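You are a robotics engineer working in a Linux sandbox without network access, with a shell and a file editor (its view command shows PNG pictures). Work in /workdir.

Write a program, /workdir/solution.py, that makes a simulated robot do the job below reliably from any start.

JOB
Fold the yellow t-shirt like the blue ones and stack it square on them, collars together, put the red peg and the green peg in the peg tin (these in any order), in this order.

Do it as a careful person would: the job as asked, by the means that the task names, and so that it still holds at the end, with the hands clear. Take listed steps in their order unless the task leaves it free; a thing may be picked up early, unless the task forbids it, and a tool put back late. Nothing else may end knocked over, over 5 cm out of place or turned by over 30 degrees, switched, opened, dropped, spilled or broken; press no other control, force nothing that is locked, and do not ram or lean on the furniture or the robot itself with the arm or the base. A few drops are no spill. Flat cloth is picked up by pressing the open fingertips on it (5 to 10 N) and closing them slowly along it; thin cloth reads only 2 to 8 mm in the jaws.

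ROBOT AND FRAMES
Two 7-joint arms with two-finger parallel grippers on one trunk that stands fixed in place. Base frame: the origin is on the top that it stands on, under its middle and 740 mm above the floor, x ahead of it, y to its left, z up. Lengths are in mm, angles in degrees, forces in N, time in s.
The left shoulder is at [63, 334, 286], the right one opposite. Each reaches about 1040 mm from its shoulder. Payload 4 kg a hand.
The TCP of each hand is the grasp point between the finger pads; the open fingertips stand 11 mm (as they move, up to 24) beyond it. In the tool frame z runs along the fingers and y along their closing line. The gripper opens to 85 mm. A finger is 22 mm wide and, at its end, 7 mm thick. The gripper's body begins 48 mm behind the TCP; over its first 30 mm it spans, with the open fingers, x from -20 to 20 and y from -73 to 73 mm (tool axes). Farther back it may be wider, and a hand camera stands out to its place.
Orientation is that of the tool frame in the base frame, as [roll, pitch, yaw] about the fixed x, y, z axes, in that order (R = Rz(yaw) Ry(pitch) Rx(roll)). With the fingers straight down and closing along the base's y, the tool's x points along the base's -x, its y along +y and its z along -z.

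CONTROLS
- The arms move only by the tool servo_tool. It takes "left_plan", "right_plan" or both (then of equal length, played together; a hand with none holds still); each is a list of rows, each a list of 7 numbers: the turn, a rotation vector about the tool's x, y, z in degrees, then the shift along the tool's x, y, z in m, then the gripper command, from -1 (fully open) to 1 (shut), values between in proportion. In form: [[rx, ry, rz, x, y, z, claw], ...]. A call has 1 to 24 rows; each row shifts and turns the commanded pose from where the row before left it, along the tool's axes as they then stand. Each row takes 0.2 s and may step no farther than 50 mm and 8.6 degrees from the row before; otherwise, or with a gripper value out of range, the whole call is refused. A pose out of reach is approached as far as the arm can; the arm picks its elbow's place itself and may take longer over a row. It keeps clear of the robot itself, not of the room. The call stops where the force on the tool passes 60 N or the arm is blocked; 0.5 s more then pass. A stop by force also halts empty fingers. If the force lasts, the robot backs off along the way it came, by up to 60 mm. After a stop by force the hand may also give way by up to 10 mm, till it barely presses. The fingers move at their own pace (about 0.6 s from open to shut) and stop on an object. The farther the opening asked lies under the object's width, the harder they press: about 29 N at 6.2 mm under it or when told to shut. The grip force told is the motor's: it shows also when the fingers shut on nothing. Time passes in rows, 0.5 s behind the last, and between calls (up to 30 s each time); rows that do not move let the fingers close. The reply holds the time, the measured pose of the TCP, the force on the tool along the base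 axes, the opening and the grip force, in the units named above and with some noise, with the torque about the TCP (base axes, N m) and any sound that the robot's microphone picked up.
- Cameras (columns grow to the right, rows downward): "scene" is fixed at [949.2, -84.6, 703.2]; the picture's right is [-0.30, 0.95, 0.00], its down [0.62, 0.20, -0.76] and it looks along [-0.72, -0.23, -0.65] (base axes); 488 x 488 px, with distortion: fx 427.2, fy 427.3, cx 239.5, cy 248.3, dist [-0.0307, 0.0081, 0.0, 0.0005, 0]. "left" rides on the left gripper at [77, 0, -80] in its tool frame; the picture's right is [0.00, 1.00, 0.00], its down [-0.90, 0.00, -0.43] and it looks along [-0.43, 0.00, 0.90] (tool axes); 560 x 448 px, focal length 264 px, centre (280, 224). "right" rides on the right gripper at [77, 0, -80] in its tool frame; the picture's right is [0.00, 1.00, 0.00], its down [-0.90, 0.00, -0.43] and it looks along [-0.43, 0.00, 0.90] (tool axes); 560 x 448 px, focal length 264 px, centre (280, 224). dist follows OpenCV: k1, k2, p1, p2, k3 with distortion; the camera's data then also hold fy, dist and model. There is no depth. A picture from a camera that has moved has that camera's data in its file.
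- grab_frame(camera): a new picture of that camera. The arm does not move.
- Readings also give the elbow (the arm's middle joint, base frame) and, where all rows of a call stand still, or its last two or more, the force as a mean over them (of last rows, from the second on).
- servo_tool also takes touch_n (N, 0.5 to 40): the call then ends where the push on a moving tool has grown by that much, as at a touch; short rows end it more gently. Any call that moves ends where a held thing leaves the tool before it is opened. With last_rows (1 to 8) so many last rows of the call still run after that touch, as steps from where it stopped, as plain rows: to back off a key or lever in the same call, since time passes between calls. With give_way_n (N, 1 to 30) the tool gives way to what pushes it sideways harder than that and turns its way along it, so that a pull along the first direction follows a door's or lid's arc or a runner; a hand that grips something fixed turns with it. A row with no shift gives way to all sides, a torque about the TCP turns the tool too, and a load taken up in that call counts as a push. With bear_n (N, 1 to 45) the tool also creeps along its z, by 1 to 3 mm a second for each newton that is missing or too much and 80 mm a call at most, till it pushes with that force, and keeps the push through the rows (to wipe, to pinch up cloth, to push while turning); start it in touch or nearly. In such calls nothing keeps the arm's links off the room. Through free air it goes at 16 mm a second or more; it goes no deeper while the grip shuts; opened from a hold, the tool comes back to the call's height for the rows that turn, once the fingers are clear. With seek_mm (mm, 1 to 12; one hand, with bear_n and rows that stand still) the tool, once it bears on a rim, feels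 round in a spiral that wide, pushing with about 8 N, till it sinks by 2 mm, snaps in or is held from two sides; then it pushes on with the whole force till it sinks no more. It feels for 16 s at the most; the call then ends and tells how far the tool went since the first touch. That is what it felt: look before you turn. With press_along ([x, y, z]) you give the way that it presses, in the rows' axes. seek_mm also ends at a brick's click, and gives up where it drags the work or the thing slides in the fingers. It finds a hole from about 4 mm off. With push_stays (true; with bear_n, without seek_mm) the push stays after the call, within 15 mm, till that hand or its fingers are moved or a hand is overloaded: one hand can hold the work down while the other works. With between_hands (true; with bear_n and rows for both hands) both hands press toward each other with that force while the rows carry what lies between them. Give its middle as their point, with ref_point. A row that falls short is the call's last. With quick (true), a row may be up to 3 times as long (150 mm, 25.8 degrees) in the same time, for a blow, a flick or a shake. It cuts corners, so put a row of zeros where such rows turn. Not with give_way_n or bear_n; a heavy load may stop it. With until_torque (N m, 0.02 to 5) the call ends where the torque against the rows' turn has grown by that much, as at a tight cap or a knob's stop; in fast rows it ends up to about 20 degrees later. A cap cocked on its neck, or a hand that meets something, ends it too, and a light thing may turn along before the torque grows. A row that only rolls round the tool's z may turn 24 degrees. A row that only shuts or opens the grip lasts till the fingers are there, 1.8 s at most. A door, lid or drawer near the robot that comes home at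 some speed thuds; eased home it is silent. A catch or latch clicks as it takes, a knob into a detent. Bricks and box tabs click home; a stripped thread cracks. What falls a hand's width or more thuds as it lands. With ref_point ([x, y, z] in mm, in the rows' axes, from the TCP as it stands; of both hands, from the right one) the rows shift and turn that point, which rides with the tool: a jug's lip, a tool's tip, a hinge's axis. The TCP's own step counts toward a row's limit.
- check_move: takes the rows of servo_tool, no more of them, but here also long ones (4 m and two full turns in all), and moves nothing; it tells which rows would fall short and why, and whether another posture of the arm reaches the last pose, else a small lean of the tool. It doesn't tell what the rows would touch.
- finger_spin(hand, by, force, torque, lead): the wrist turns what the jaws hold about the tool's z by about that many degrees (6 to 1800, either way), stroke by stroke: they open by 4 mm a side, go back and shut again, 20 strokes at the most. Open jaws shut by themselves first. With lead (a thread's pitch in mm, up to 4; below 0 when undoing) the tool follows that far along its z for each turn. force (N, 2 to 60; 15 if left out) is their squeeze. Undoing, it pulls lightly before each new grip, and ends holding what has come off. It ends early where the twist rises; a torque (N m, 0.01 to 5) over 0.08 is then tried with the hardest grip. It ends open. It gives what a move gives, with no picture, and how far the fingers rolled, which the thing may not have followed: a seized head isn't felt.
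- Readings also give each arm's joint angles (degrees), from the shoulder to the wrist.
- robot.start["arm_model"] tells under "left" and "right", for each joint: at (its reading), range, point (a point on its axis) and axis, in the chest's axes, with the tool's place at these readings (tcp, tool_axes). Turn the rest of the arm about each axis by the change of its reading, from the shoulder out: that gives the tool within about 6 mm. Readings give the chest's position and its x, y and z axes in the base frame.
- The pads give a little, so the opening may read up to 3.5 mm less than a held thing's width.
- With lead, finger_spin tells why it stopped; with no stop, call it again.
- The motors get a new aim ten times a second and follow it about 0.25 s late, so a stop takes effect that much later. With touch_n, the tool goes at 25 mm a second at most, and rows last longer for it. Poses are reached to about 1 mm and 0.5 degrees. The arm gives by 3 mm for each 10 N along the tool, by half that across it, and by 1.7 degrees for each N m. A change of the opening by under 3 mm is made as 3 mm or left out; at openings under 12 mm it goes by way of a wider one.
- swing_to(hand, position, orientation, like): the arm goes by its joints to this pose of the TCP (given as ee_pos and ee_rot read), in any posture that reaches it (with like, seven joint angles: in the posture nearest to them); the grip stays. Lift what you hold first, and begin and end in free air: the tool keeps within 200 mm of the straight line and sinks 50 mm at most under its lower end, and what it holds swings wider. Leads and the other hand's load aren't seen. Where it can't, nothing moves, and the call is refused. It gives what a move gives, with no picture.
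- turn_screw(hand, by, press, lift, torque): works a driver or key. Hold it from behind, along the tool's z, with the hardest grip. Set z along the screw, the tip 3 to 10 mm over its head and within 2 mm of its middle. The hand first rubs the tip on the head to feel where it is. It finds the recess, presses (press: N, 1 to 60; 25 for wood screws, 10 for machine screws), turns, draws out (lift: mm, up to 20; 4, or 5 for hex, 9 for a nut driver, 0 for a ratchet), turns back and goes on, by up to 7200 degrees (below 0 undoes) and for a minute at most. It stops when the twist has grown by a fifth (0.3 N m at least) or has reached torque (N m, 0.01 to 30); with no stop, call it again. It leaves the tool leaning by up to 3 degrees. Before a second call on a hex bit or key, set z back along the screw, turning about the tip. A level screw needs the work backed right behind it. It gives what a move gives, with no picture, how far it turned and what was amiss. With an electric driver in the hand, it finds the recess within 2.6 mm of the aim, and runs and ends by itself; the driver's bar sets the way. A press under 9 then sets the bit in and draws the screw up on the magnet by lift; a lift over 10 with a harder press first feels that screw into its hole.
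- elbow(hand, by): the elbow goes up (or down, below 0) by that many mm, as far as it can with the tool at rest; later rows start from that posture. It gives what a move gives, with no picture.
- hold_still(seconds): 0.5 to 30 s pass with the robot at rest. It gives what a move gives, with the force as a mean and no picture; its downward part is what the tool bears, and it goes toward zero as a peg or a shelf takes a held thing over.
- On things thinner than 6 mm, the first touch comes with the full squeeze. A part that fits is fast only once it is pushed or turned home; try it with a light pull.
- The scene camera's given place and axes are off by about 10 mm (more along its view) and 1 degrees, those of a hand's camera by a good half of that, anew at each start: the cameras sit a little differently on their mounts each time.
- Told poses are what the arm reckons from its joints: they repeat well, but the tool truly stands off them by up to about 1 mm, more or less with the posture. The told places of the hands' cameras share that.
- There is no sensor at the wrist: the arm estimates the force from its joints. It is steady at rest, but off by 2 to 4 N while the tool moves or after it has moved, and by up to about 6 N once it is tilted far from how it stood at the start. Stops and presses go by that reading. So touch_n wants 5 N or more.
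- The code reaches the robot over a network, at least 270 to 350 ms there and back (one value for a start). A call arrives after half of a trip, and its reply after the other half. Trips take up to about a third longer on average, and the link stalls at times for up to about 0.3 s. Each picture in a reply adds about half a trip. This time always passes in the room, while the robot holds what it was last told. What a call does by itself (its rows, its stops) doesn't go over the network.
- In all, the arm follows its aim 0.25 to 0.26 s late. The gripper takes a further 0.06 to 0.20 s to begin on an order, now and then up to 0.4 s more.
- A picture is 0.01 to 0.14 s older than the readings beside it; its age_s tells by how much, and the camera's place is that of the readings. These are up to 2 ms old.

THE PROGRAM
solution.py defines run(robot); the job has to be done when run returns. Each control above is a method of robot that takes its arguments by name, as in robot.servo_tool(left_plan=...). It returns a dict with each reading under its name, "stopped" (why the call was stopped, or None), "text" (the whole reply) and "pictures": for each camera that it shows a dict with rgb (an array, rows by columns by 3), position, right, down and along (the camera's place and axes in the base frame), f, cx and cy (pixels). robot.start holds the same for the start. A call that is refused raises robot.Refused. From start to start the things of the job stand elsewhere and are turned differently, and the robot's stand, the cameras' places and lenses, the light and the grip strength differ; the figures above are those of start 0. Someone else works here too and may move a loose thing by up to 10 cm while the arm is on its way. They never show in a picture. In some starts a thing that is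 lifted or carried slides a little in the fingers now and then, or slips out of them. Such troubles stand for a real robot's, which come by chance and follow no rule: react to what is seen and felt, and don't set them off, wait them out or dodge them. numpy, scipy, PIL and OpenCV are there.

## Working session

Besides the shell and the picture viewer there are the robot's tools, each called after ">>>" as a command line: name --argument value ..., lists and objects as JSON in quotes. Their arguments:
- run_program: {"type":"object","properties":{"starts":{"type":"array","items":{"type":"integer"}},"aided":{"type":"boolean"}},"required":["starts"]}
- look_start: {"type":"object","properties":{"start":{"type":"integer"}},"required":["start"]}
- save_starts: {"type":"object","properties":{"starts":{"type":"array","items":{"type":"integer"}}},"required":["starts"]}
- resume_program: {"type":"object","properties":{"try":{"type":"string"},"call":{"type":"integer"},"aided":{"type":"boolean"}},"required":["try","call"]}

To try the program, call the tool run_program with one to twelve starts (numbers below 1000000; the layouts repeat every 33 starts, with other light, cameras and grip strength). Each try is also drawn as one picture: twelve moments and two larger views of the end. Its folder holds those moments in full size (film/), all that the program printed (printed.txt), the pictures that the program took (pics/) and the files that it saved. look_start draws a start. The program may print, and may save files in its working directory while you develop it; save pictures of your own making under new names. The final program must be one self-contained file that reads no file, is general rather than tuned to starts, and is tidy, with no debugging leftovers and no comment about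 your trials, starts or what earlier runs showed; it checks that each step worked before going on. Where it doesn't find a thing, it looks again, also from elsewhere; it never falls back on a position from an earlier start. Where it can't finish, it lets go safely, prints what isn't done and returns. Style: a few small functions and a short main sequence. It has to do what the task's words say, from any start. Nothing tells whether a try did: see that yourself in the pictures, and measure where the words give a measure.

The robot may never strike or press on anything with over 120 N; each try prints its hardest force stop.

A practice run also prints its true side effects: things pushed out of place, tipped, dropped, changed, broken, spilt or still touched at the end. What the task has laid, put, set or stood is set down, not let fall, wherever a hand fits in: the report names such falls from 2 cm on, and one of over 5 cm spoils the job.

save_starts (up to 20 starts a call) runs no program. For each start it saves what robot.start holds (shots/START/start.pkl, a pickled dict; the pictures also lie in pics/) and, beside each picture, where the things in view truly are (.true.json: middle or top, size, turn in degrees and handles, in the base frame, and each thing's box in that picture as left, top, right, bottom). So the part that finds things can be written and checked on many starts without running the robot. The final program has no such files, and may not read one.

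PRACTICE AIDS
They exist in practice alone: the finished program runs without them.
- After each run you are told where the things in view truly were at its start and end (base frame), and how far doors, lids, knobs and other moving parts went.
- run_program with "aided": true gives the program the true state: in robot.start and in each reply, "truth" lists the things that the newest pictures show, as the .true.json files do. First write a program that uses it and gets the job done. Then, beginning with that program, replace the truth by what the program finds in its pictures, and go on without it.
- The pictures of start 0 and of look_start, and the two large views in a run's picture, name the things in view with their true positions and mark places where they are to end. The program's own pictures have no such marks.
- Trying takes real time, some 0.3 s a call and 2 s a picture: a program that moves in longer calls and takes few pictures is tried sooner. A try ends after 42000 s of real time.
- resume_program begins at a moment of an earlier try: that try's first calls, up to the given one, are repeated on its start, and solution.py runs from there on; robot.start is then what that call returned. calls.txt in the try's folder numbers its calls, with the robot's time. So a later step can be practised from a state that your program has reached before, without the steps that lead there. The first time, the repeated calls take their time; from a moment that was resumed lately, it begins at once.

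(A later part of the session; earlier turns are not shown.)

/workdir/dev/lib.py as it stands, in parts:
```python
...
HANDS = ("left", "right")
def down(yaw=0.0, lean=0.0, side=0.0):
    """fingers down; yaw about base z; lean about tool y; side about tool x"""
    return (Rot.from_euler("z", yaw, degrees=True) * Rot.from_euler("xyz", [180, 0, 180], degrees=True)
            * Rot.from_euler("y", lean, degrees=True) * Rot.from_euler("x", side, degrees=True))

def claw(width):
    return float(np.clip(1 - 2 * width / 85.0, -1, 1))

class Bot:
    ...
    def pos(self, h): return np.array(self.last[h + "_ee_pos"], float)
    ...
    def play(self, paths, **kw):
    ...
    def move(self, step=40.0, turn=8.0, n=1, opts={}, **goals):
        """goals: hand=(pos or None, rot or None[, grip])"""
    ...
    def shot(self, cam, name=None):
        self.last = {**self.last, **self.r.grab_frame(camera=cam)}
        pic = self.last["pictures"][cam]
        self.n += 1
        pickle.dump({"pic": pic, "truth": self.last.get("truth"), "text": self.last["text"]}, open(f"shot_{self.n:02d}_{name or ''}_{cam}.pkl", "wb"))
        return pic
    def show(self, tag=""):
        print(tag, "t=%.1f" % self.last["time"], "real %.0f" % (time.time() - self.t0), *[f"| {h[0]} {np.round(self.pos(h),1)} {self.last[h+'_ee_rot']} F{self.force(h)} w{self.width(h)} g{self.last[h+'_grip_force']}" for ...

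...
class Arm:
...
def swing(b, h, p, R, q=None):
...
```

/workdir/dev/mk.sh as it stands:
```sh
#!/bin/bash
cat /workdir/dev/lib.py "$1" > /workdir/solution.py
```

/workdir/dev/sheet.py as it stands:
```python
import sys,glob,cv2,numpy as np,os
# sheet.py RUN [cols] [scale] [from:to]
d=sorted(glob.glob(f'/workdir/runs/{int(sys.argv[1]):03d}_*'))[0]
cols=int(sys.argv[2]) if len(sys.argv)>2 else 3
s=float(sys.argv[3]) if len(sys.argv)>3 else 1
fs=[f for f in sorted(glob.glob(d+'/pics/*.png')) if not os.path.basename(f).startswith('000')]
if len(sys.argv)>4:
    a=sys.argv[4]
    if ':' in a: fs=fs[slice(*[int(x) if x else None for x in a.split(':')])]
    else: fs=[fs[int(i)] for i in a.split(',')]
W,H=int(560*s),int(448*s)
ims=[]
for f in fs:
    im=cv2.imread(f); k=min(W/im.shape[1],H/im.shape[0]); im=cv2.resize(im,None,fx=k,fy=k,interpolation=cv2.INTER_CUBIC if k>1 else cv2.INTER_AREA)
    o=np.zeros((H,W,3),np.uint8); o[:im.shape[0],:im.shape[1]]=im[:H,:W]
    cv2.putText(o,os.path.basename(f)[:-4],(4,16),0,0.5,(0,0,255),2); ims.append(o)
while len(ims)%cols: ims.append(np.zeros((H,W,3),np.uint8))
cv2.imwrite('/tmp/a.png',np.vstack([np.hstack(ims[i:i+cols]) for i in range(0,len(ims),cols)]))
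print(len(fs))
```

View /tmp/a.png

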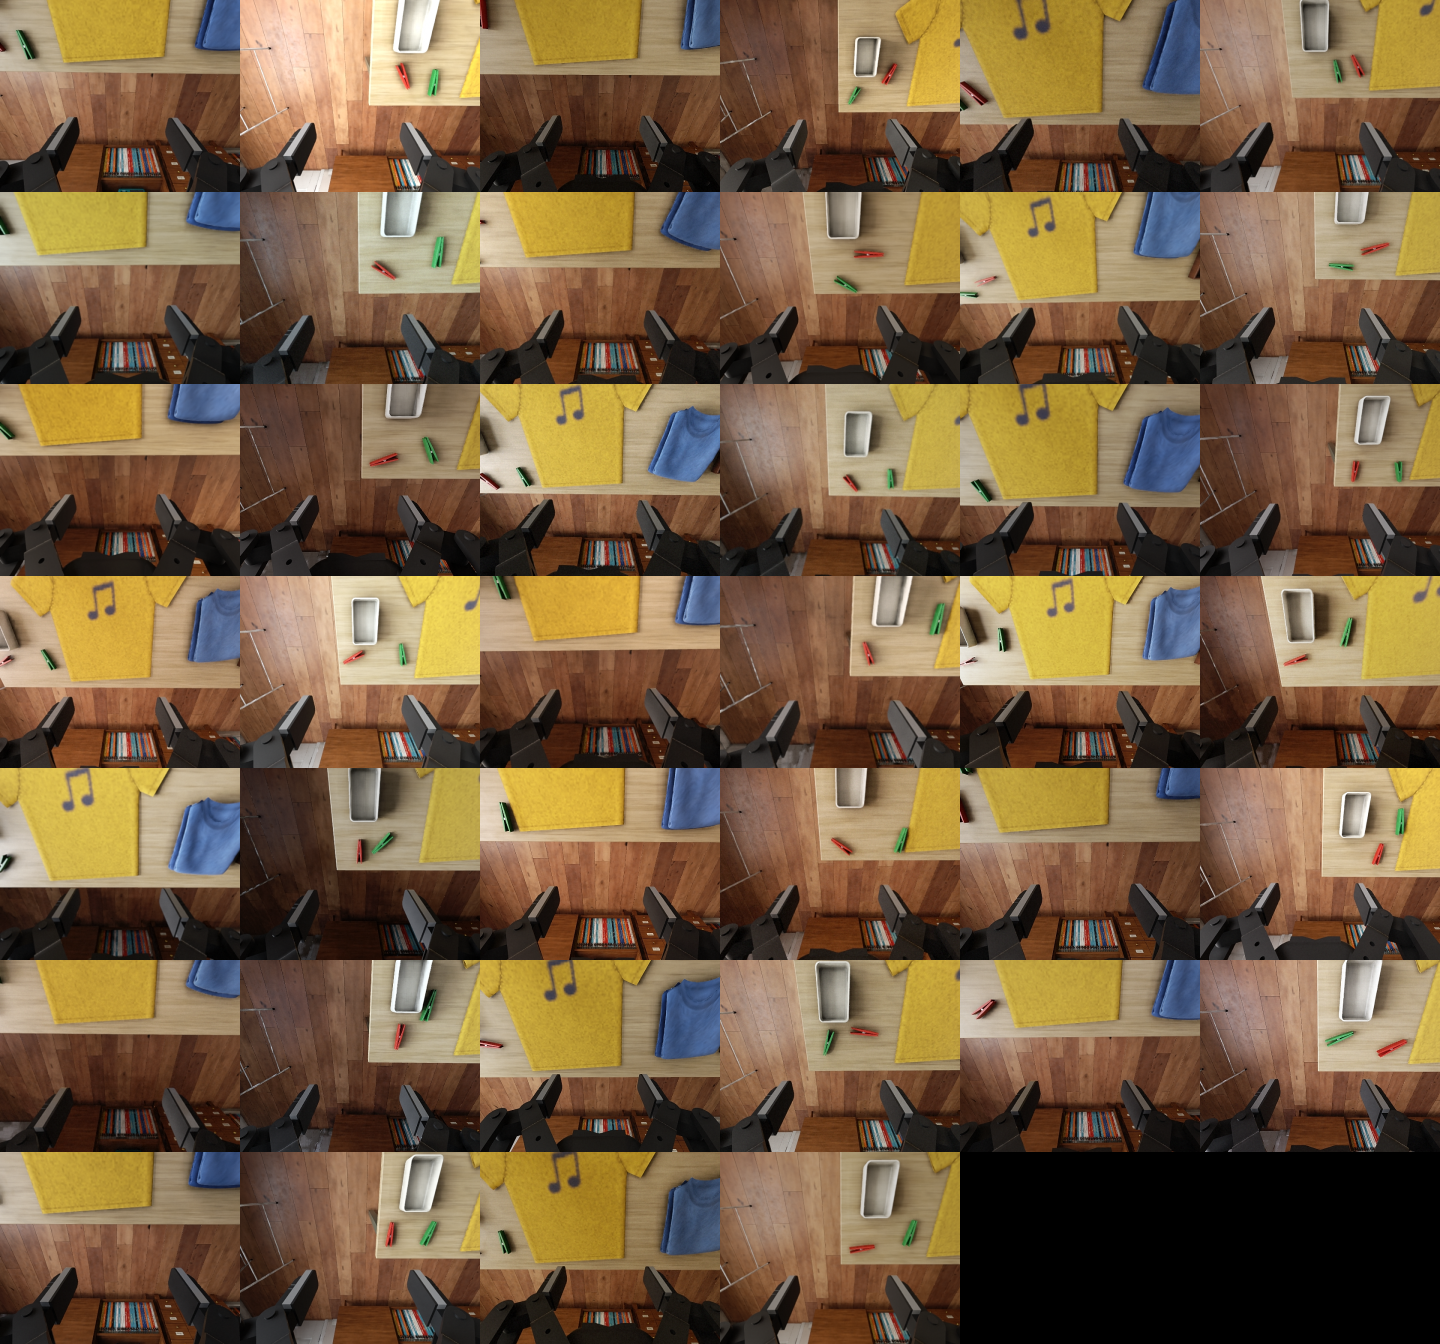

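```bash
cd /workdir; cat >> dev/lib.py <<'EOF'

def thing(b, name):
    return [t for t in b.last["truth"] if t["name"] == name]

def pinch2(b, pts, rots, w0, force=7, nclose=6, z=0):
    b.move(**{h: ([*pts[h], z + 70], rots[h], claw(w0)) for h in pts}, n=2)
    b.move(**{h: ([*pts[h], z + 32], rots[h]) for h in pts}, n=2)
    zero = [0] * 6
    b.last = b.r.servo_tool(**{h + "_plan": [zero + [claw(w0)]] * 5 for h in pts}, bear_n=force); b.show("press")
    cs = list(np.linspace(claw(w0), claw(14), nclose + 1)[1:]) + [1, 1, 1]
    rows = [[0, 0, 0, 0.0002 * (-1) ** i, 0, 0, float(c)] for i, c in enumerate(cs)]
    b.last = b.r.servo_tool(**{h + "_plan": rows for h in pts}, bear_n=force); b.show("shut")
    for h in pts: b.grip[h] = 1

def along(b, pts, rots, way, step=25, grip=None):
    """way: list of (dxy, z) for all hands"""
    paths = {}
    for h in pts:
        P = [b.pos(h)] + [np.r_[pts[h] + d, z] for d, z in way]
        paths[h] = P
    h0 = next(iter(pts)); out = {h: [] for h in pts}
    for i in range(len(way)):
        n = max(1, int(np.ceil(np.linalg.norm(paths[h0][i + 1] - paths[h0][i]) / step)))
        for h in pts:
            out[h] += [(paths[h][i] + (paths[h][i + 1] - paths[h][i]) * k / n, rots[h], b.grip[h] if grip is None else grip) for k in range(1, n + 1)]
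    return b.play(out)
EOF
cat > dev/e4.py <<'EOF'

def look(b, name):
    b.move(left=([200, 200, 260], down(184), -1), right=([400, -60, 400], down(184, 5), -1), step=48)
    b.shot("right", name); b.show("look")
    print(thing(b, "yellow t-shirt"))

def tuck(b, A, B, out, w0, shift, tag):
    pts = {"left": A, "right": B}
    u = (B - A) / np.linalg.norm(B - A)
    R = down(180 + np.degrees(np.arctan2(u[1], u[0]))); rots = {"left": R, "right": R}
    b.move(right=([*B, 150], R), left=([A[0] + 40, A[1], 150], R), step=48)
    pinch2(b, pts, rots, w0)
    end = shift - w0 / 2 * out / np.linalg.norm(out) + 0 * out
    top = end - 180 * out
    along(b, pts, rots, [(top * 0.5 + 10 * out, 26 + 120), (top, 26 + 165)]); b.show("top")
    b.shot("scene", tag); b.shot("left", tag)
    along(b, pts, rots, [(end, 40)]); b.show("laid")
    b.shot("scene", tag); b.shot("right", tag)
    b.move(left=(None, None, claw(36)), right=(None, None, claw(36)), n=2)
    along(b, pts, rots, [(end + 12 * out, 75), (end + 12 * out, 130)], step=30); b.show("free")

def run(robot):
    b = Bot(robot); b.arms = {h: Arm(robot.start, h) for h in HANDS}
    w0 = {537: 40, 540: 55, 376: 30}[round(b.pos("left")[0])]
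    s = thing(b, "yellow t-shirt")[0]
    swing(b, "left", [250, 200, 260], down(184))
    swing(b, "right", [400, -60, 400], down(184, 5)); b.shot("right", "start")
    c = np.array(s["own_corners"])[:, :2]; N = np.array(s["neck"][:2]); M = (c[0] + c[1]) / 2
    u = (M - N) / np.linalg.norm(M - N); v = np.array([-u[1], u[0]])
    tuck(b, N + 28 * u + 92 * v, M - 22 * u + 92 * v, v, w0, 70 * v + 15 * u, "t1")
    look(b, "t1")
    s = thing(b, "yellow t-shirt")[0]
    c = np.array(s["own_corners"])[:, :2]; N = np.array(s["neck"][:2]); M = c[0] + 166 * v
    u = (M - N) / np.linalg.norm(M - N); v = np.array([-u[1], u[0]])
    tuck(b, N + 28 * u - 92 * v, M - 22 * u - 92 * v, -v, w0, -5 * v, "t2")
    look(b, "t2")
EOF
dev/mk.sh dev/e4.py
```

```text
(no output)
```

>>> run_program --starts '[0,1,2]' --aided true

```text
start 0: the program ran to its end; ended at 82 s after 33 calls; force stops 0; side effects: none; picture: runs/006_start0/film.png
truly, at the start (base frame, mm): yellow t-shirt middle [289.0, -125.0, 2.0], its own corners (two of the hem, then the upper outer ends) [[532.0, -275.0, 2.0], [508.0, 57.0, 2.0], [157.0, 118.0, 3.0], [192.0, -385.0, 3.0]], the middle of its top edge [86.0, -140.0, 2.0], 100% lying open; red peg middle [462.0, -472.0, 8.0], turned 28.0 degrees; peg tin top [330.0, -475.0, 4.0], turned 90.0 degrees; green peg middle [480.0, -378.0, 8.0], turned -173.0 degrees; peg tin middle [330.0, -475.0, 20.0], turned 90.0 degrees
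truly, at the end (base frame, mm): yellow t-shirt middle [299.0, -64.0, 7.0], its own corners (two of the hem, then the upper outer ends) [[531.0, -76.0, 2.0], [525.0, -21.0, 1.0], [190.0, -138.0, 1.0], [175.0, -18.0, 7.0]], the middle of its top edge [102.0, -81.0, 2.0], 52% lying open; red peg middle [462.0, -472.0, 8.0], turned 28.0 degrees; peg tin top [330.0, -475.0, 4.0], turned 90.0 degrees; green peg middle [480.0, -378.0, 8.0], turned -173.0 degrees; folded blue t-shirt middle [370.0, 232.0, 31.0], turned 92.0 degrees; folded blue t-shirt middle [372.0, 228.0, 10.0], turned 89.0 degrees; dark tray middle [345.0, 500.0, 13.0], turned 90.0 degrees
0] F[-1.2  0.1  6.9] w40.7 g0.5
shut t=32.4 real 303 | l [108.7 -46.7  26.4] [179.4, -0.3, 3.9] F[ 0.4 -0.8  8.3] w4.0 g5.1 | r [492.7 -18.2  26.2] [-179.6, -0.3, 4.0] F[-0.1  1.   6.8] w4.8 g6.6
top t=35.2 real 356 | l [ 131.2 -175.2  186.3] [-179.5, 0.3, 3.8] F[ 0.2 -0.2 -1.1] w4.0 g4.9 | r [ 514.9 -148.2  187.5] [-179.8, 0.2, 4.0] F[-1.   0.7 -1.2] w4.4 g5.7
laid t=39.9 real 468 | l [118.3   3.7  38.8] [179.9, 0.1, 4.4] F[-0.3 -0.2  0.2] w4.0 g5.3 | r [503.1  31.8  38.8] [-180.0, -0.1, 4.1] F[-0.9  0.6 -1.3] w4.4 g5.2
free t=44.2 real 526 | l [118.1  16.9 130.5] [179.8, 0.0, 3.8] F[ 1.9 -1.   0.1] w35.9 g0.1 | r [501.8  44.1 130.8] [179.6, -0.1, 4.1] F[ 0.1  0.3 -0.7] w36.3 g0.1
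look t=47.2 real 537 | l [198.7 199.4 260.6] [-179.9, 0.0, 4.0] F[0.3 0.2 0.8] w85.3 g0.2 | r [401.8 -60.4 399.2] [179.9, -4.7, 4.1] F[ 0.5  0.4 -1.6] w84.8 g0.1
[{'name': 'yellow t-shirt', 'centre': [302.0, -89.0, 4.0], 'corners': [[520.0, 51.0, 16.0], [106.0, 19.0, 17.0], [207.0, -320.0, 2.0], [545.0, -204.0, 2.0]], 'top_z': 19.0, 'own_corners': [[545.0, -204.0, 2.0], [527.0, -10.0, 2.0], [188.0, -119.0, 1.0], [207.0, -320.0, 2.0]], 'lies_open': 0.8, 'neck': [100.0, -76.0, 2.0]}]
press t=56.7 real 596 | l [ 136.1 -166.6   24.8] [179.9, -0.1, 5.2] F[0.5 0.6 8.4] w39.7 g0.7 | r [ 519.5 -131.3   24.6] [179.8, -0.1, 5.0] F[-1.2 -0.5  6.5] w40.3 g1.1
shut t=64.6 real 741 | l [ 136.2 -166.6   26.5] [-179.8, -0.3, 5.0] F[1.1 2.1 6.7] w4.8 g7.1 | r [ 520.3 -131.1   26.4] [179.7, -0.2, 5.0] F[-1.   0.1  8. ] w4.8 g5.2
top t=68.3 real 802 | l [119.6  30.8 186.5] [-179.9, 0.1, 4.9] F[1.6 0.2 0.2] w4.4 g6.2 | r [502.8  60.2 186.4] [-179.9, 0.2, 5.0] F[-0.3  0.3 -0.2] w4.4 g3.8
laid t=72.9 real 884 | l [ 135.  -150.1   41.1] [179.7, 0.1, 5.0] F[ 1.2  1.4 -0.1] w4.4 g6.4 | r [ 517.1 -116.6   39.8] [-179.9, 0.3, 5.0] F[ 0.5  0.7 -1. ] w4.4 g3.7
free t=77.8 real 930 | l [ 135.  -162.6  128.6] [179.8, 0.1, 4.9] F[-0.4 -0.5 -1.1] w36.3 g0.2 | r [ 518.8 -128.6  130.1] [-179.8, -0.2, 5.0] F[ 0.   0.1 -1.5] w36.3 g0.0
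look t=81.2 real 938 | l [199.  199.1 262.6] [-179.8, 0.0, 4.3] F[-0.3  0.1 -0.9] w85.3 g0.2 | r [399.8 -58.7 398.7] [179.7, -5.0, 3.8] F[-1.5 -0.3 -1.2] w85.3 g0.2
[{'name': 'yellow t-shirt', 'centre': [299.0, -64.0, 7.0], 'corners': [[520.0, 48.0, 5.0], [100.0, 8.0, 10.0], [118.0, -166.0, 17.0], [534.0, -132.0, 8.0]], 'top_z': 24.0, 'own_corners': [[531.0, -76.0, 2.0], [525.0, -21.0, 1.0], [190.0, -138.0, 1.0], [175.0, -18.0, 7.0]], 'lies_open': 0.52, 'neck': [102.0, -81.0, 2.0]}]

start 1: the program ran to its end; ended at 82 s after 33 calls; force stops 0; side effects: none; picture: runs/006_start1/film.png
truly, at the start (base frame, mm): yellow t-shirt middle [289.0, -125.0, 2.0], its own corners (two of the hem, then the upper outer ends) [[532.0, -275.0, 2.0], [508.0, 57.0, 2.0], [157.0, 118.0, 3.0], [192.0, -385.0, 3.0]], the middle of its top edge [86.0, -140.0, 2.0], 100% lying open; red peg middle [390.0, -378.0, 8.0], turned 159.0 degrees; peg tin top [330.0, -475.0, 4.0], turned 90.0 degrees; green peg middle [480.0, -509.0, 8.0], turned -26.0 degrees; peg tin middle [330.0, -475.0, 20.0], turned 90.0 degrees; folded blue t-shirt middle [359.0, 251.0, 31.0], turned 102.0 degrees
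truly, at the end (base frame, mm): yellow t-shirt middle [297.0, -59.0, 6.0], its own corners (two of the hem, then the upper outer ends) [[531.0, -81.0, 2.0], [523.0, -16.0, 1.0], [187.0, -133.0, 1.0], [178.0, -6.0, 5.0]], the middle of its top edge [98.0, -72.0, 2.0], 52% lying open; red peg middle [390.0, -378.0, 8.0], turned 159.0 degrees; peg tin top [330.0, -475.0, 4.0], turned 90.0 degrees; green peg middle [480.0, -509.0, 8.0], turned -26.0 degrees; folded blue t-shirt middle [359.0, 251.0, 31.0], turned 102.0 degrees; folded blue t-shirt middle [359.0, 242.0, 10.0], turned 99.0 degrees; dark tray middle [345.0, 500.0, 13.0], turned 90.0 degrees
8.8  23.2] [179.6, -0.1, 4.0] F[0.2 0.7 2.5] w55.3 g0.0
shut t=33.1 real 295 | l [108.6 -47.8  26.4] [179.7, 0.0, 4.1] F[0.1 0.8 7. ] w5.9 g2.8 | r [492.4 -17.8  26.7] [-179.9, -0.1, 4.3] F[-0.3  1.7  7.2] w7.3 g4.7
top t=35.9 real 352 | l [ 132.3 -180.5  187.1] [179.9, 0.1, 4.0] F[2.7 0.  1.1] w3.5 g23.7 | r [ 514.6 -155.2  188.3] [179.6, 0.0, 3.8] F[ 1.3  0.6 -0.7] w7.3 g4.8
laid t=40.7 real 469 | l [118.8  -4.3  40.1] [179.9, 0.1, 4.6] F[ 1.1 -1.2  1.7] w3.5 g23.8 | r [503.8  24.8  40.5] [180.0, 0.1, 4.3] F[ 1.2 -0.6  0.5] w7.3 g5.0
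free t=45.4 real 570 | l [118.3   8.9 129.8] [-179.9, 0.1, 4.0] F[ 1.1  0.  -1.1] w36.4 g0.0 | r [502.3  36.9 130.2] [180.0, 0.1, 4.3] F[ 1.6  0.7 -0.1] w36.0 g0.2
look t=47.6 real 577 | l [199.6 199.8 260.8] [179.7, 0.0, 4.0] F[ 0.2 -1.1 -1. ] w85.0 g0.0 | r [398.2 -61.1 399.1] [-179.6, -5.2, 3.8] F[ 1.2  1.7 -0.8] w85.0 g0.0
[{'name': 'yellow t-shirt', 'centre': [299.0, -88.0, 4.0], 'corners': [[520.0, 53.0, 3.0], [105.0, 17.0, 13.0], [199.0, -318.0, 2.0], [540.0, -209.0, 2.0]], 'top_z': 22.0, 'own_corners': [[540.0, -209.0, 2.0], [525.0, -6.0, 2.0], [187.0, -117.0, 1.0], [199.0, -318.0, 2.0]], 'lies_open': 0.8, 'neck': [98.0, -71.0, 2.0]}]
press t=56.3 real 607 | l [ 131.3 -161.3   25.1] [180.0, 0.0, 3.7] F[0.9 0.8 0.5] w55.3 g0.1 | r [ 512.4 -136.4   25.4] [-179.8, 0.2, 3.7] F[1.2 1.4 1.6] w55.3 g0.1
shut t=65.2 real 763 | l [ 132.1 -162.2   26.3] [179.9, 0.1, 3.9] F[1.  1.7 7. ] w5.6 g4.3 | r [ 513.4 -136.4   27. ] [-180.0, 0.0, 3.5] F[1.7 0.2 6.4] w6.3 g2.7
top t=68.6 real 825 | l [119.6  42.7 186.2] [180.0, 0.2, 3.9] F[ 1.8 -0.7  1.2] w4.9 g3.0 | r [498.1  65.  187.8] [-180.0, 0.1, 3.9] F[ 0.9 -0.5  0.3] w3.8 g23.7
laid t=72.6 real 897 | l [ 129.7 -138.6   40.4] [-179.9, 0.1, 3.4] F[ 0.   1.6 -0.6] w4.9 g2.9 | r [ 510.3 -115.2   39.2] [-180.0, 0.1, 3.4] F[1.  0.9 0. ] w3.8 g24.0
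free t=77.7 real 947 | l [ 132.2 -151.1  129. ] [-180.0, 0.0, 3.4] F[ 0.3 -0.2  0.1] w36.0 g0.1 | r [ 510.9 -126.5  130.1] [-179.9, 0.0, 3.9] F[0.6 2.  0.2] w36.0 g0.0
look t=80.9 real 955 | l [198.8 200.1 261.2] [180.0, -0.1, 4.1] F[ 2.5 -1.  -0.8] w85.0 g0.1 | r [401.3 -60.3 399.3] [179.9, -5.0, 3.8] F[0.8 0.  0.3] w85.0 g0.0
[{'name': 'yellow t-shirt', 'centre': [297.0, -59.0, 6.0], 'corners': [[518.0, 53.0, 7.0], [99.0, 16.0, 9.0], [113.0, -159.0, 10.0], [529.0, -134.0, 12.0]], 'top_z': 23.0, 'own_corners': [[531.0, -81.0, 2.0], [523.0, -16.0, 1.0], [187.0, -133.0, 1.0], [178.0, -6.0, 5.0]], 'lies_open': 0.52, 'neck': [98.0, -72.0, 2.0]}]

start 2: the program ran to its end; ended at 85 s after 33 calls; force stops 0; side effects: none; picture: runs/006_start2/film.png
truly, at the start (base frame, mm): yellow t-shirt middle [289.0, -125.0, 2.0], its own corners (two of the hem, then the upper outer ends) [[532.0, -275.0, 2.0], [508.0, 57.0, 2.0], [157.0, 118.0, 3.0], [192.0, -385.0, 3.0]], the middle of its top edge [86.0, -140.0, 2.0], 100% lying open; red peg middle [440.0, -334.0, 8.0], turned -148.0 degrees; peg tin top [330.0, -475.0, 4.0], turned 90.0 degrees; green peg middle [459.0, -401.0, 8.0], turned -164.0 degrees; peg tin middle [330.0, -475.0, 20.0], turned 90.0 degrees; folded blue t-shirt middle [320.0, 260.0, 31.0], turned 87.0 degrees; folded blue t-shirt middle [322.0, 260.0, 10.0], turned 85.0 degrees
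truly, at the end (base frame, mm): yellow t-shirt middle [298.0, -62.0, 7.0], its own corners (two of the hem, then the upper outer ends) [[532.0, -79.0, 2.0], [527.0, -7.0, 1.0], [195.0, -137.0, 1.0], [179.0, -17.0, 9.0]], the middle of its top edge [99.0, -73.0, 2.0], 53% lying open; red peg middle [440.0, -334.0, 8.0], turned -148.0 degrees; peg tin top [330.0, -475.0, 4.0], turned 90.0 degrees; green peg middle [459.0, -401.0, 8.0], turned -164.0 degrees; folded blue t-shirt middle [320.0, 260.0, 31.0], turned 87.0 degrees; folded blue t-shirt middle [322.0, 260.0, 10.0], turned 85.0 degrees; dark tray middle [345.0, 500.0, 13.0], turned 90.0 degrees
-0.9 -0.5  5.6] w30.7 g0.2
shut t=37.5 real 576 | l [107.7 -47.9  26.1] [-180.0, -0.2, 4.4] F[-1.1 -3.2  6.9] w3.5 g41.7 | r [492.6 -17.9  26.4] [-180.0, -0.1, 4.0] F[0.4 0.2 7.2] w4.3 g7.4
top t=41.1 real 698 | l [ 130.5 -169.3  188.7] [179.9, 0.2, 3.9] F[-0.7 -0.5  0.3] w3.2 g41.5 | r [ 515.6 -143.3  185.5] [179.9, 0.2, 4.0] F[ 0.3 -0.1 -0.2] w4.3 g7.3
laid t=45.1 real 840 | l [118.6   9.9  40.3] [-179.7, 0.1, 3.9] F[-0.3 -2.8  1.3] w3.2 g41.7 | r [502.4  38.   41. ] [-179.8, 0.0, 4.5] F[-0.3  0.   0. ] w4.3 g7.8
free t=49.5 real 915 | l [117.5  21.6 129.8] [179.7, -0.2, 4.3] F[-0.9 -2.9  3.3] w36.0 g0.1 | r [501.4  49.5 130.4] [179.9, 0.0, 4.0] F[-1.2  0.3 -0.4] w36.5 g0.0
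look t=51.8 real 922 | l [199.4 200.2 260.8] [179.8, 0.2, 4.2] F[-1.2 -4.8 -0.6] w85.3 g0.1 | r [399.6 -60.5 400.2] [179.9, -5.1, 4.0] F[ 0.2 -0.3 -0.2] w85.3 g0.1
[{'name': 'yellow t-shirt', 'centre': [300.0, -89.0, 4.0], 'corners': [[521.0, 51.0, 8.0], [102.0, 15.0, 15.0], [199.0, -317.0, 2.0], [540.0, -210.0, 2.0]], 'top_z': 20.0, 'own_corners': [[540.0, -210.0, 2.0], [529.0, -6.0, 1.0], [197.0, -120.0, 1.0], [199.0, -317.0, 2.0]], 'lies_open': 0.8, 'neck': [98.0, -69.0, 2.0]}]
press t=61.3 real 956 | l [ 131.7 -159.2   25.6] [179.8, 0.2, 3.2] F[-1.4 -1.5  3.9] w30.7 g0.1 | r [ 511.4 -138.2   25.8] [-180.0, 0.2, 2.9] F[-1.  -0.2  5. ] w29.9 g0.1
shut t=69.8 real 1084 | l [ 131.8 -159.7   25.9] [179.6, 0.2, 3.3] F[ 1.  -3.4  6.9] w4.1 g7.4 | r [ 512.4 -137.5   26.3] [-179.9, 0.1, 3.0] F[0.5 0.4 5.8] w4.3 g7.1
top t=72.8 real 1123 | l [119.5  31.1 188.9] [-179.8, -0.2, 3.3] F[-0.9 -3.4  1.5] w4.1 g7.1 | r [498.7  51.9 187.1] [-180.0, 0.1, 3.5] F[-0.9  0.6 -0.3] w4.3 g7.0
laid t=76.5 real 1213 | l [ 130.6 -150.6   39.3] [-179.9, 0.0, 3.3] F[ 0.3 -0.3  0. ] w4.1 g6.7 | r [ 510.8 -127.9   40.4] [-179.9, -0.2, 3.1] F[-0.8  1.   0.4] w4.3 g6.4
free t=80.9 real 1266 | l [ 131.4 -161.7  130. ] [179.9, 0.0, 3.3] F[-3.  -3.   0.9] w36.0 g0.0 | r [ 512.8 -140.   130.2] [-179.8, 0.2, 3.1] F[ 0.3  0.2 -0.7] w36.5 g0.0
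look t=84.3 real 1274 | l [201.6 199.1 260.7] [-179.8, 0.1, 3.9] F[-2.1 -2.9  0.7] w85.3 g0.1 | r [399.5 -59.4 398.2] [179.6, -4.9, 4.1] F[-1.   0.8  0.1] w84.7 g0.0
[{'name': 'yellow t-shirt', 'centre': [298.0, -62.0, 7.0], 'corners': [[518.0, 52.0, 13.0], [94.0, 6.0, 10.0], [118.0, -164.0, 5.0], [533.0, -136.0, 9.0]], 'top_z': 21.0, 'own_corners': [[532.0, -79.0, 2.0], [527.0, -7.0, 1.0], [195.0, -137.0, 1.0], [179.0, -17.0, 9.0]], 'lies_open': 0.53, 'neck': [99.0, -73.0, 2.0]}]
```

```bash
cd /workdir; for d in $(ls -d runs/* | tail -3); do echo $d; cut -c1-420 $d/printed.txt; ls -l --time-style=full-iso $d/solution.py $d/printed.txt; done; python3 dev/sheet.py 6 3 0.9
```

```text
runs/006_start0
swing left [ 33.  -7.  -1. 123.  -0.  65. -38.] 0 -> [32.6, -7.5, -1.4, 122.6, -0.2, 64.8, -37.8] None
swing right [ 41.  13.   1.  74.   3.  88. -36.] 0 -> [40.0, 13.4, -0.5, 74.2, 3.2, 88.3, -36.7] None
press t=23.6 real 121 | l [107.9 -46.7  24.6] [179.8, -0.1, 3.7] F[-0.8  0.9  7.7] w40.3 g1.4 | r [492.  -18.6  24.7] [-179.7, 0.0, 4.0] F[-1.2  0.1  6.9] w40.7 g0.5
shut t=32.4 real 303 | l [108.7 -46.7  26.4] [179.4, -0.3, 3.9] F[ 0.4 -0.8  8.3] w4.0 g5.1 | r [492.7 -18.2  26.2] [-179.6, -0.3, 4.0] F[-0.1  1.   6.8] w4.8 g6.6
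top t=35.2 real 356 | l [ 131.2 -175.2  186.3] [-179.5, 0.3, 3.8] F[ 0.2 -0.2 -1.1] w4.0 g4.9 | r [ 514.9 -148.2  187.5] [-179.8, 0.2, 4.0] F[-1.   0.7 -1.2] w4.4 g5.7
laid t=39.9 real 468 | l [118.3   3.7  38.8] [179.9, 0.1, 4.4] F[-0.3 -0.2  0.2] w4.0 g5.3 | r [503.1  31.8  38.8] [-180.0, -0.1, 4.1] F[-0.9  0.6 -1.3] w4.4 g5.2
free t=44.2 real 526 | l [118.1  16.9 130.5] [179.8, 0.0, 3.8] F[ 1.9 -1.   0.1] w35.9 g0.1 | r [501.8  44.1 130.8] [179.6, -0.1, 4.1] F[ 0.1  0.3 -0.7] w36.3 g0.1
look t=47.2 real 537 | l [198.7 199.4 260.6] [-179.9, 0.0, 4.0] F[0.3 0.2 0.8] w85.3 g0.2 | r [401.8 -60.4 399.2] [179.9, -4.7, 4.1] F[ 0.5  0.4 -1.6] w84.8 g0.1
[{'name': 'yellow t-shirt', 'centre': [302.0, -89.0, 4.0], 'corners': [[520.0, 51.0, 16.0], [106.0, 19.0, 17.0], [207.0, -320.0, 2.0], [545.0, -204.0, 2.0]], 'top_z': 19.0, 'own_corners': [[545.0, -204.0, 2.0], [527.0, -10.0, 2.0], [188.0, -119.0, 1.0], [207.0, -320.0, 2.0]], 'lies_open': 0.8, 'neck': [100.0, -76.0, 2.0]}]
press t=56.7 real 596 | l [ 136.1 -166.6   24.8] [179.9, -0.1, 5.2] F[0.5 0.6 8.4] w39.7 g0.7 | r [ 519.5 -131.3   24.6] [179.8, -0.1, 5.0] F[-1.2 -0.5  6.5] w40.3 g1.1
shut t=64.6 real 741 | l [ 136.2 -166.6   26.5] [-179.8, -0.3, 5.0] F[1.1 2.1 6.7] w4.8 g7.1 | r [ 520.3 -131.1   26.4] [179.7, -0.2, 5.0] F[-1.   0.1  8. ] w4.8 g5.2
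top t=68.3 real 802 | l [119.6  30.8 186.5] [-179.9, 0.1, 4.9] F[1.6 0.2 0.2] w4.4 g6.2 | r [502.8  60.2 186.4] [-179.9, 0.2, 5.0] F[-0.3  0.3 -0.2] w4.4 g3.8
laid t=72.9 real 884 | l [ 135.  -150.1   41.1] [179.7, 0.1, 5.0] F[ 1.2  1.4 -0.1] w4.4 g6.4 | r [ 517.1 -116.6   39.8] [-179.9, 0.3, 5.0] F[ 0.5  0.7 -1. ] w4.4 g3.7
free t=77.8 real 930 | l [ 135.  -162.6  128.6] [179.8, 0.1, 4.9] F[-0.4 -0.5 -1.1] w36.3 g0.2 | r [ 518.8 -128.6  130.1] [-179.8, -0.2, 5.0] F[ 0.   0.1 -1.5] w36.3 g0.0
look t=81.2 real 938 | l [199.  199.1 262.6] [-179.8, 0.0, 4.3] F[-0.3  0.1 -0.9] w85.3 g0.2 | r [399.8 -58.7 398.7] [179.7, -5.0, 3.8] F[-1.5 -0.3 -1.2] w85.3 g0.2
[{'name': 'yellow t-shirt', 'centre': [299.0, -64.0, 7.0], 'corners': [[520.0, 48.0, 5.0], [100.0, 8.0, 10.0], [118.0, -166.0, 17.0], [534.0, -132.0, 8.0]], 'top_z': 24.0, 'own_corners': [[531.0, -76.0, 2.0], [525.0, -21.0, 1.0], [190.0, -138.0, 1.0], [175.0, -18.0, 7.0]], 'lies_open': 0.52, 'neck': [102.0, -81.0, 2.0]}]
-rw-r--r-- 1 agent agent 2839 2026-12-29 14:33:57.252576309 +0000 runs/006_start0/printed.txt
-rw-r--r-- 1 agent agent 9099 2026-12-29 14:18:15.991075231 +0000 runs/006_start0/solution.py
runs/006_start1
swing left [ 33.  -7.  -1. 123.  -0.  65. -38.] 0 -> [33.2, -7.2, -0.9, 122.4, 0.1, 65.0, -38.0] None
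swing right [ 41.  13.   1.  74.   3.  88. -36.] 0 -> [39.5, 13.7, -1.3, 73.8, 3.4, 88.7, -36.6] None
press t=24.2 real 100 | l [108.3 -46.3  23.4] [-180.0, -0.1, 4.0] F[-0.2  0.1  1.2] w55.3 g0.1 | r [491.4 -18.8  23.2] [179.6, -0.1, 4.0] F[0.2 0.7 2.5] w55.3 g0.0
shut t=33.1 real 295 | l [108.6 -47.8  26.4] [179.7, 0.0, 4.1] F[0.1 0.8 7. ] w5.9 g2.8 | r [492.4 -17.8  26.7] [-179.9, -0.1, 4.3] F[-0.3  1.7  7.2] w7.3 g4.7
top t=35.9 real 352 | l [ 132.3 -180.5  187.1] [179.9, 0.1, 4.0] F[2.7 0.  1.1] w3.5 g23.7 | r [ 514.6 -155.2  188.3] [179.6, 0.0, 3.8] F[ 1.3  0.6 -0.7] w7.3 g4.8
laid t=40.7 real 469 | l [118.8  -4.3  40.1] [179.9, 0.1, 4.6] F[ 1.1 -1.2  1.7] w3.5 g23.8 | r [503.8  24.8  40.5] [180.0, 0.1, 4.3] F[ 1.2 -0.6  0.5] w7.3 g5.0
free t=45.4 real 570 | l [118.3   8.9 129.8] [-179.9, 0.1, 4.0] F[ 1.1  0.  -1.1] w36.4 g0.0 | r [502.3  36.9 130.2] [180.0, 0.1, 4.3] F[ 1.6  0.7 -0.1] w36.0 g0.2
look t=47.6 real 577 | l [199.6 199.8 260.8] [179.7, 0.0, 4.0] F[ 0.2 -1.1 -1. ] w85.0 g0.0 | r [398.2 -61.1 399.1] [-179.6, -5.2, 3.8] F[ 1.2  1.7 -0.8] w85.0 g0.0
[{'name': 'yellow t-shirt', 'centre': [299.0, -88.0, 4.0], 'corners': [[520.0, 53.0, 3.0], [105.0, 17.0, 13.0], [199.0, -318.0, 2.0], [540.0, -209.0, 2.0]], 'top_z': 22.0, 'own_corners': [[540.0, -209.0, 2.0], [525.0, -6.0, 2.0], [187.0, -117.0, 1.0], [199.0, -318.0, 2.0]], 'lies_open': 0.8, 'neck': [98.0, -71.0, 2.0]}]
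press t=56.3 real 607 | l [ 131.3 -161.3   25.1] [180.0, 0.0, 3.7] F[0.9 0.8 0.5] w55.3 g0.1 | r [ 512.4 -136.4   25.4] [-179.8, 0.2, 3.7] F[1.2 1.4 1.6] w55.3 g0.1
shut t=65.2 real 763 | l [ 132.1 -162.2   26.3] [179.9, 0.1, 3.9] F[1.  1.7 7. ] w5.6 g4.3 | r [ 513.4 -136.4   27. ] [-180.0, 0.0, 3.5] F[1.7 0.2 6.4] w6.3 g2.7
top t=68.6 real 825 | l [119.6  42.7 186.2] [180.0, 0.2, 3.9] F[ 1.8 -0.7  1.2] w4.9 g3.0 | r [498.1  65.  187.8] [-180.0, 0.1, 3.9] F[ 0.9 -0.5  0.3] w3.8 g23.7
laid t=72.6 real 897 | l [ 129.7 -138.6   40.4] [-179.9, 0.1, 3.4] F[ 0.   1.6 -0.6] w4.9 g2.9 | r [ 510.3 -115.2   39.2] [-180.0, 0.1, 3.4] F[1.  0.9 0. ] w3.8 g24.0
free t=77.7 real 947 | l [ 132.2 -151.1  129. ] [-180.0, 0.0, 3.4] F[ 0.3 -0.2  0.1] w36.0 g0.1 | r [ 510.9 -126.5  130.1] [-179.9, 0.0, 3.9] F[0.6 2.  0.2] w36.0 g0.0
look t=80.9 real 955 | l [198.8 200.1 261.2] [180.0, -0.1, 4.1] F[ 2.5 -1.  -0.8] w85.0 g0.1 | r [401.3 -60.3 399.3] [179.9, -5.0, 3.8] F[0.8 0.  0.3] w85.0 g0.0
[{'name': 'yellow t-shirt', 'centre': [297.0, -59.0, 6.0], 'corners': [[518.0, 53.0, 7.0], [99.0, 16.0, 9.0], [113.0, -159.0, 10.0], [529.0, -134.0, 12.0]], 'top_z': 23.0, 'own_corners': [[531.0, -81.0, 2.0], [523.0, -16.0, 1.0], [187.0, -133.0, 1.0], [178.0, -6.0, 5.0]], 'lies_open': 0.52, 'neck': [98.0, -72.0, 2.0]}]
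-rw-r--r-- 1 agent agent 2812 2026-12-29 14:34:20.017789874 +0000 runs/006_start1/printed.txt
-rw-r--r-- 1 agent agent 9099 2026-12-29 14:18:20.876613423 +0000 runs/006_start1/solution.py
runs/006_start2
swing left [ 33.  -7.  -1. 123.  -0.  65. -38.] 0 -> [32.3, -7.6, -1.9, 122.6, 0.0, 64.9, -38.2] None
swing right [ 41.  13.   1.  74.   3.  88. -36.] 0 -> [41.9, 13.4, 2.2, 74.0, 2.4, 88.5, -35.8] None
press t=24.3 real 123 | l [106.9 -46.9  27.6] [179.9, -0.1, 4.5] F[-1.2 -3.9  3.2] w29.6 g0.1 | r [492.  -18.6  25.9] [-179.9, 0.1, 4.0] F[-0.9 -0.5  5.6] w30.7 g0.2
shut t=37.5 real 576 | l [107.7 -47.9  26.1] [-180.0, -0.2, 4.4] F[-1.1 -3.2  6.9] w3.5 g41.7 | r [492.6 -17.9  26.4] [-180.0, -0.1, 4.0] F[0.4 0.2 7.2] w4.3 g7.4
top t=41.1 real 698 | l [ 130.5 -169.3  188.7] [179.9, 0.2, 3.9] F[-0.7 -0.5  0.3] w3.2 g41.5 | r [ 515.6 -143.3  185.5] [179.9, 0.2, 4.0] F[ 0.3 -0.1 -0.2] w4.3 g7.3
laid t=45.1 real 840 | l [118.6   9.9  40.3] [-179.7, 0.1, 3.9] F[-0.3 -2.8  1.3] w3.2 g41.7 | r [502.4  38.   41. ] [-179.8, 0.0, 4.5] F[-0.3  0.   0. ] w4.3 g7.8
free t=49.5 real 915 | l [117.5  21.6 129.8] [179.7, -0.2, 4.3] F[-0.9 -2.9  3.3] w36.0 g0.1 | r [501.4  49.5 130.4] [179.9, 0.0, 4.0] F[-1.2  0.3 -0.4] w36.5 g0.0
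look t=51.8 real 922 | l [199.4 200.2 260.8] [179.8, 0.2, 4.2] F[-1.2 -4.8 -0.6] w85.3 g0.1 | r [399.6 -60.5 400.2] [179.9, -5.1, 4.0] F[ 0.2 -0.3 -0.2] w85.3 g0.1
[{'name': 'yellow t-shirt', 'centre': [300.0, -89.0, 4.0], 'corners': [[521.0, 51.0, 8.0], [102.0, 15.0, 15.0], [199.0, -317.0, 2.0], [540.0, -210.0, 2.0]], 'top_z': 20.0, 'own_corners': [[540.0, -210.0, 2.0], [529.0, -6.0, 1.0], [197.0, -120.0, 1.0], [199.0, -317.0, 2.0]], 'lies_open': 0.8, 'neck': [98.0, -69.0, 2.0]}]
press t=61.3 real 956 | l [ 131.7 -159.2   25.6] [179.8, 0.2, 3.2] F[-1.4 -1.5  3.9] w30.7 g0.1 | r [ 511.4 -138.2   25.8] [-180.0, 0.2, 2.9] F[-1.  -0.2  5. ] w29.9 g0.1
shut t=69.8 real 1084 | l [ 131.8 -159.7   25.9] [179.6, 0.2, 3.3] F[ 1.  -3.4  6.9] w4.1 g7.4 | r [ 512.4 -137.5   26.3] [-179.9, 0.1, 3.0] F[0.5 0.4 5.8] w4.3 g7.1
top t=72.8 real 1123 | l [119.5  31.1 188.9] [-179.8, -0.2, 3.3] F[-0.9 -3.4  1.5] w4.1 g7.1 | r [498.7  51.9 187.1] [-180.0, 0.1, 3.5] F[-0.9  0.6 -0.3] w4.3 g7.0
laid t=76.5 real 1213 | l [ 130.6 -150.6   39.3] [-179.9, 0.0, 3.3] F[ 0.3 -0.3  0. ] w4.1 g6.7 | r [ 510.8 -127.9   40.4] [-179.9, -0.2, 3.1] F[-0.8  1.   0.4] w4.3 g6.4
free t=80.9 real 1266 | l [ 131.4 -161.7  130. ] [179.9, 0.0, 3.3] F[-3.  -3.   0.9] w36.0 g0.0 | r [ 512.8 -140.   130.2] [-179.8, 0.2, 3.1] F[ 0.3  0.2 -0.7] w36.5 g0.0
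look t=84.3 real 1274 | l [201.6 199.1 260.7] [-179.8, 0.1, 3.9] F[-2.1 -2.9  0.7] w85.3 g0.1 | r [399.5 -59.4 398.2] [179.6, -4.9, 4.1] F[-1.   0.8  0.1] w84.7 g0.0
[{'name': 'yellow t-shirt', 'centre': [298.0, -62.0, 7.0], 'corners': [[518.0, 52.0, 13.0], [94.0, 6.0, 10.0], [118.0, -164.0, 5.0], [533.0, -136.0, 9.0]], 'top_z': 21.0, 'own_corners': [[532.0, -79.0, 2.0], [527.0, -7.0, 1.0], [195.0, -137.0, 1.0], [179.0, -17.0, 9.0]], 'lies_open': 0.53, 'neck': [99.0, -73.0, 2.0]}]
-rw-r--r-- 1 agent agent 2842 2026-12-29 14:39:35.931075231 +0000 runs/006_start2/printed.txt
-rw-r--r-- 1 agent agent 9099 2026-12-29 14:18:18.101327100 +0000 runs/006_start2/solution.py
11
```

View /tmp/a.png

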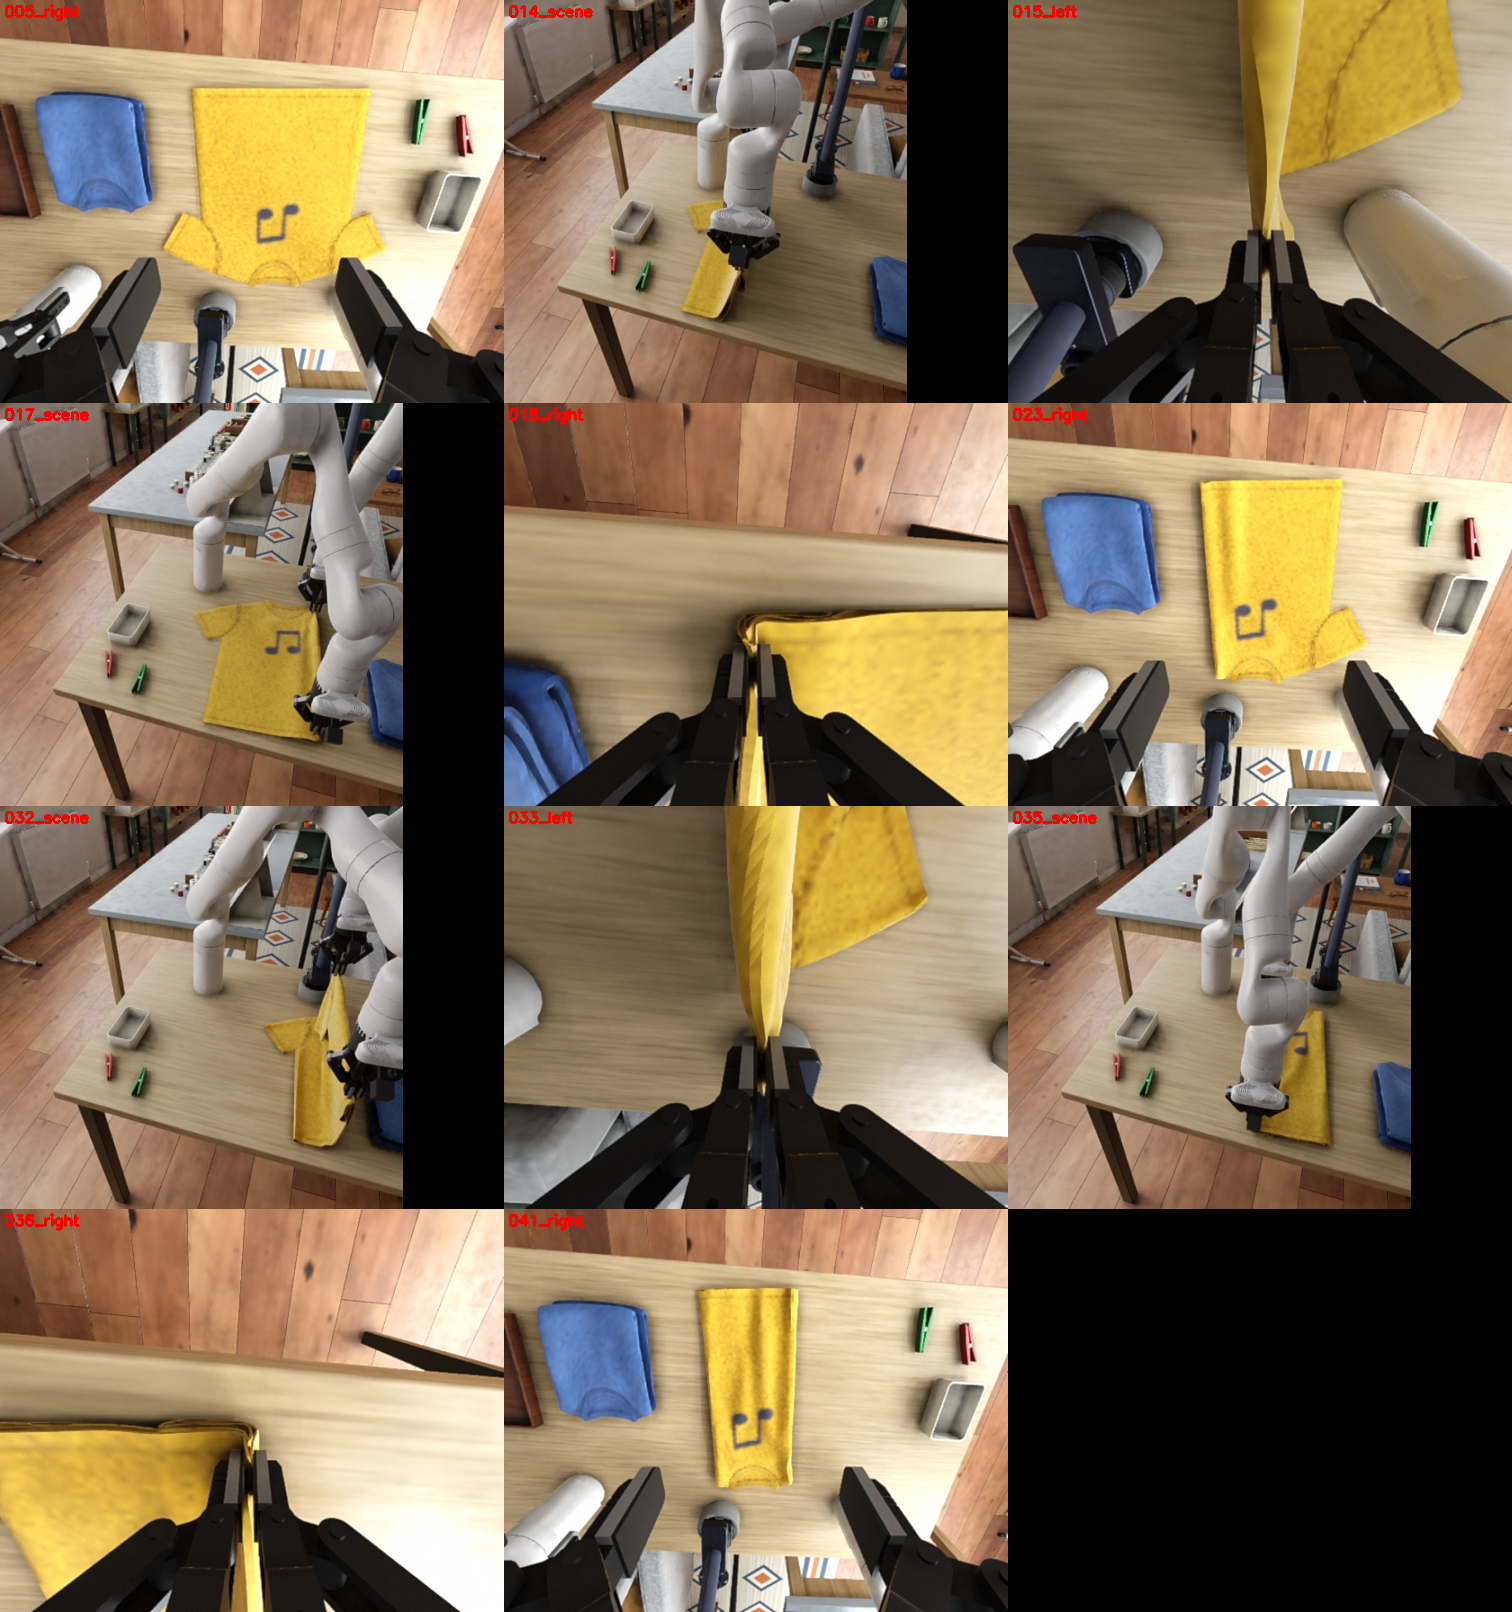

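```bash
cd /workdir; cat > dev/ortho.py <<'EOF'
import sys,glob,pickle,cv2,numpy as np,json
def load(f):
    if f.endswith('.pkl'): return pickle.load(open(f,'rb'))['pic']
    p=json.load(open(f[:-4]+'.json')); p['rgb']=cv2.imread(f)[...,::-1]; return p
def ortho(p,z,x0,x1,y0,y1,s):
    X,Y=np.meshgrid(np.arange(x0,x1,s),np.arange(y0,y1,s),indexing='ij')
    D=np.stack([X,Y,X*0+z],-1)-np.array(p['position'])
    d=D@np.array(p['along']); a=D@np.array(p['right'])/d; b=D@np.array(p['down'])/d
    im=cv2.remap(np.ascontiguousarray(p['rgb'][...,::-1]),(a*p['f']+p['cx']-.5).astype('f4'),(b*p['f']+p['cy']-.5).astype('f4'),cv2.INTER_CUBIC)
    for x in range(int(np.ceil(x0/50))*50,int(x1),50):
        for y in range(int(np.ceil(y0/50))*50,int(y1),50):
            cv2.circle(im,(int((y-y0)/s),int((x-x0)/s)),2 if x%100==0 and y%100==0 else 1,(0,0,255),-1)
    return im
if __name__=='__main__':
    z,x0,x1,y0,y1,s,cols=map(float,sys.argv[1].split(','))
    ims=[]
    for g in sys.argv[2:]:
        for f in sorted(glob.glob(g)):
            im=ortho(load(f),z,x0,x1,y0,y1,s); cv2.putText(im,f[5:].replace('start','').replace('shot_','').replace('pics/','')[:-4],(2,12),0,0.42,(0,0,160),1); ims.append(im)
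    cols=int(cols)
    while len(ims)%cols: ims.append(ims[0]*0)
    cv2.imwrite('/tmp/a.png',np.vstack([np.hstack(ims[i:i+cols]) for i in range(0,len(ims),cols)]))
EOF
ls runs/006_start0/*.pkl; python3 dev/ortho.py 8,60,570,-340,100,0.9,3 'runs/006_*/shot_06*' 'runs/006_*/shot_11*'
```

```text
runs/006_start0/shot_01_start_right.pkl
runs/006_start0/shot_02_t1_scene.pkl
runs/006_start0/shot_03_t1_left.pkl
runs/006_start0/shot_04_t1_scene.pkl
runs/006_start0/shot_05_t1_right.pkl
runs/006_start0/shot_06_t1_right.pkl
runs/006_start0/shot_07_t2_scene.pkl
runs/006_start0/shot_08_t2_left.pkl
runs/006_start0/shot_09_t2_scene.pkl
runs/006_start0/shot_10_t2_right.pkl
runs/006_start0/shot_11_t2_right.pkl
```

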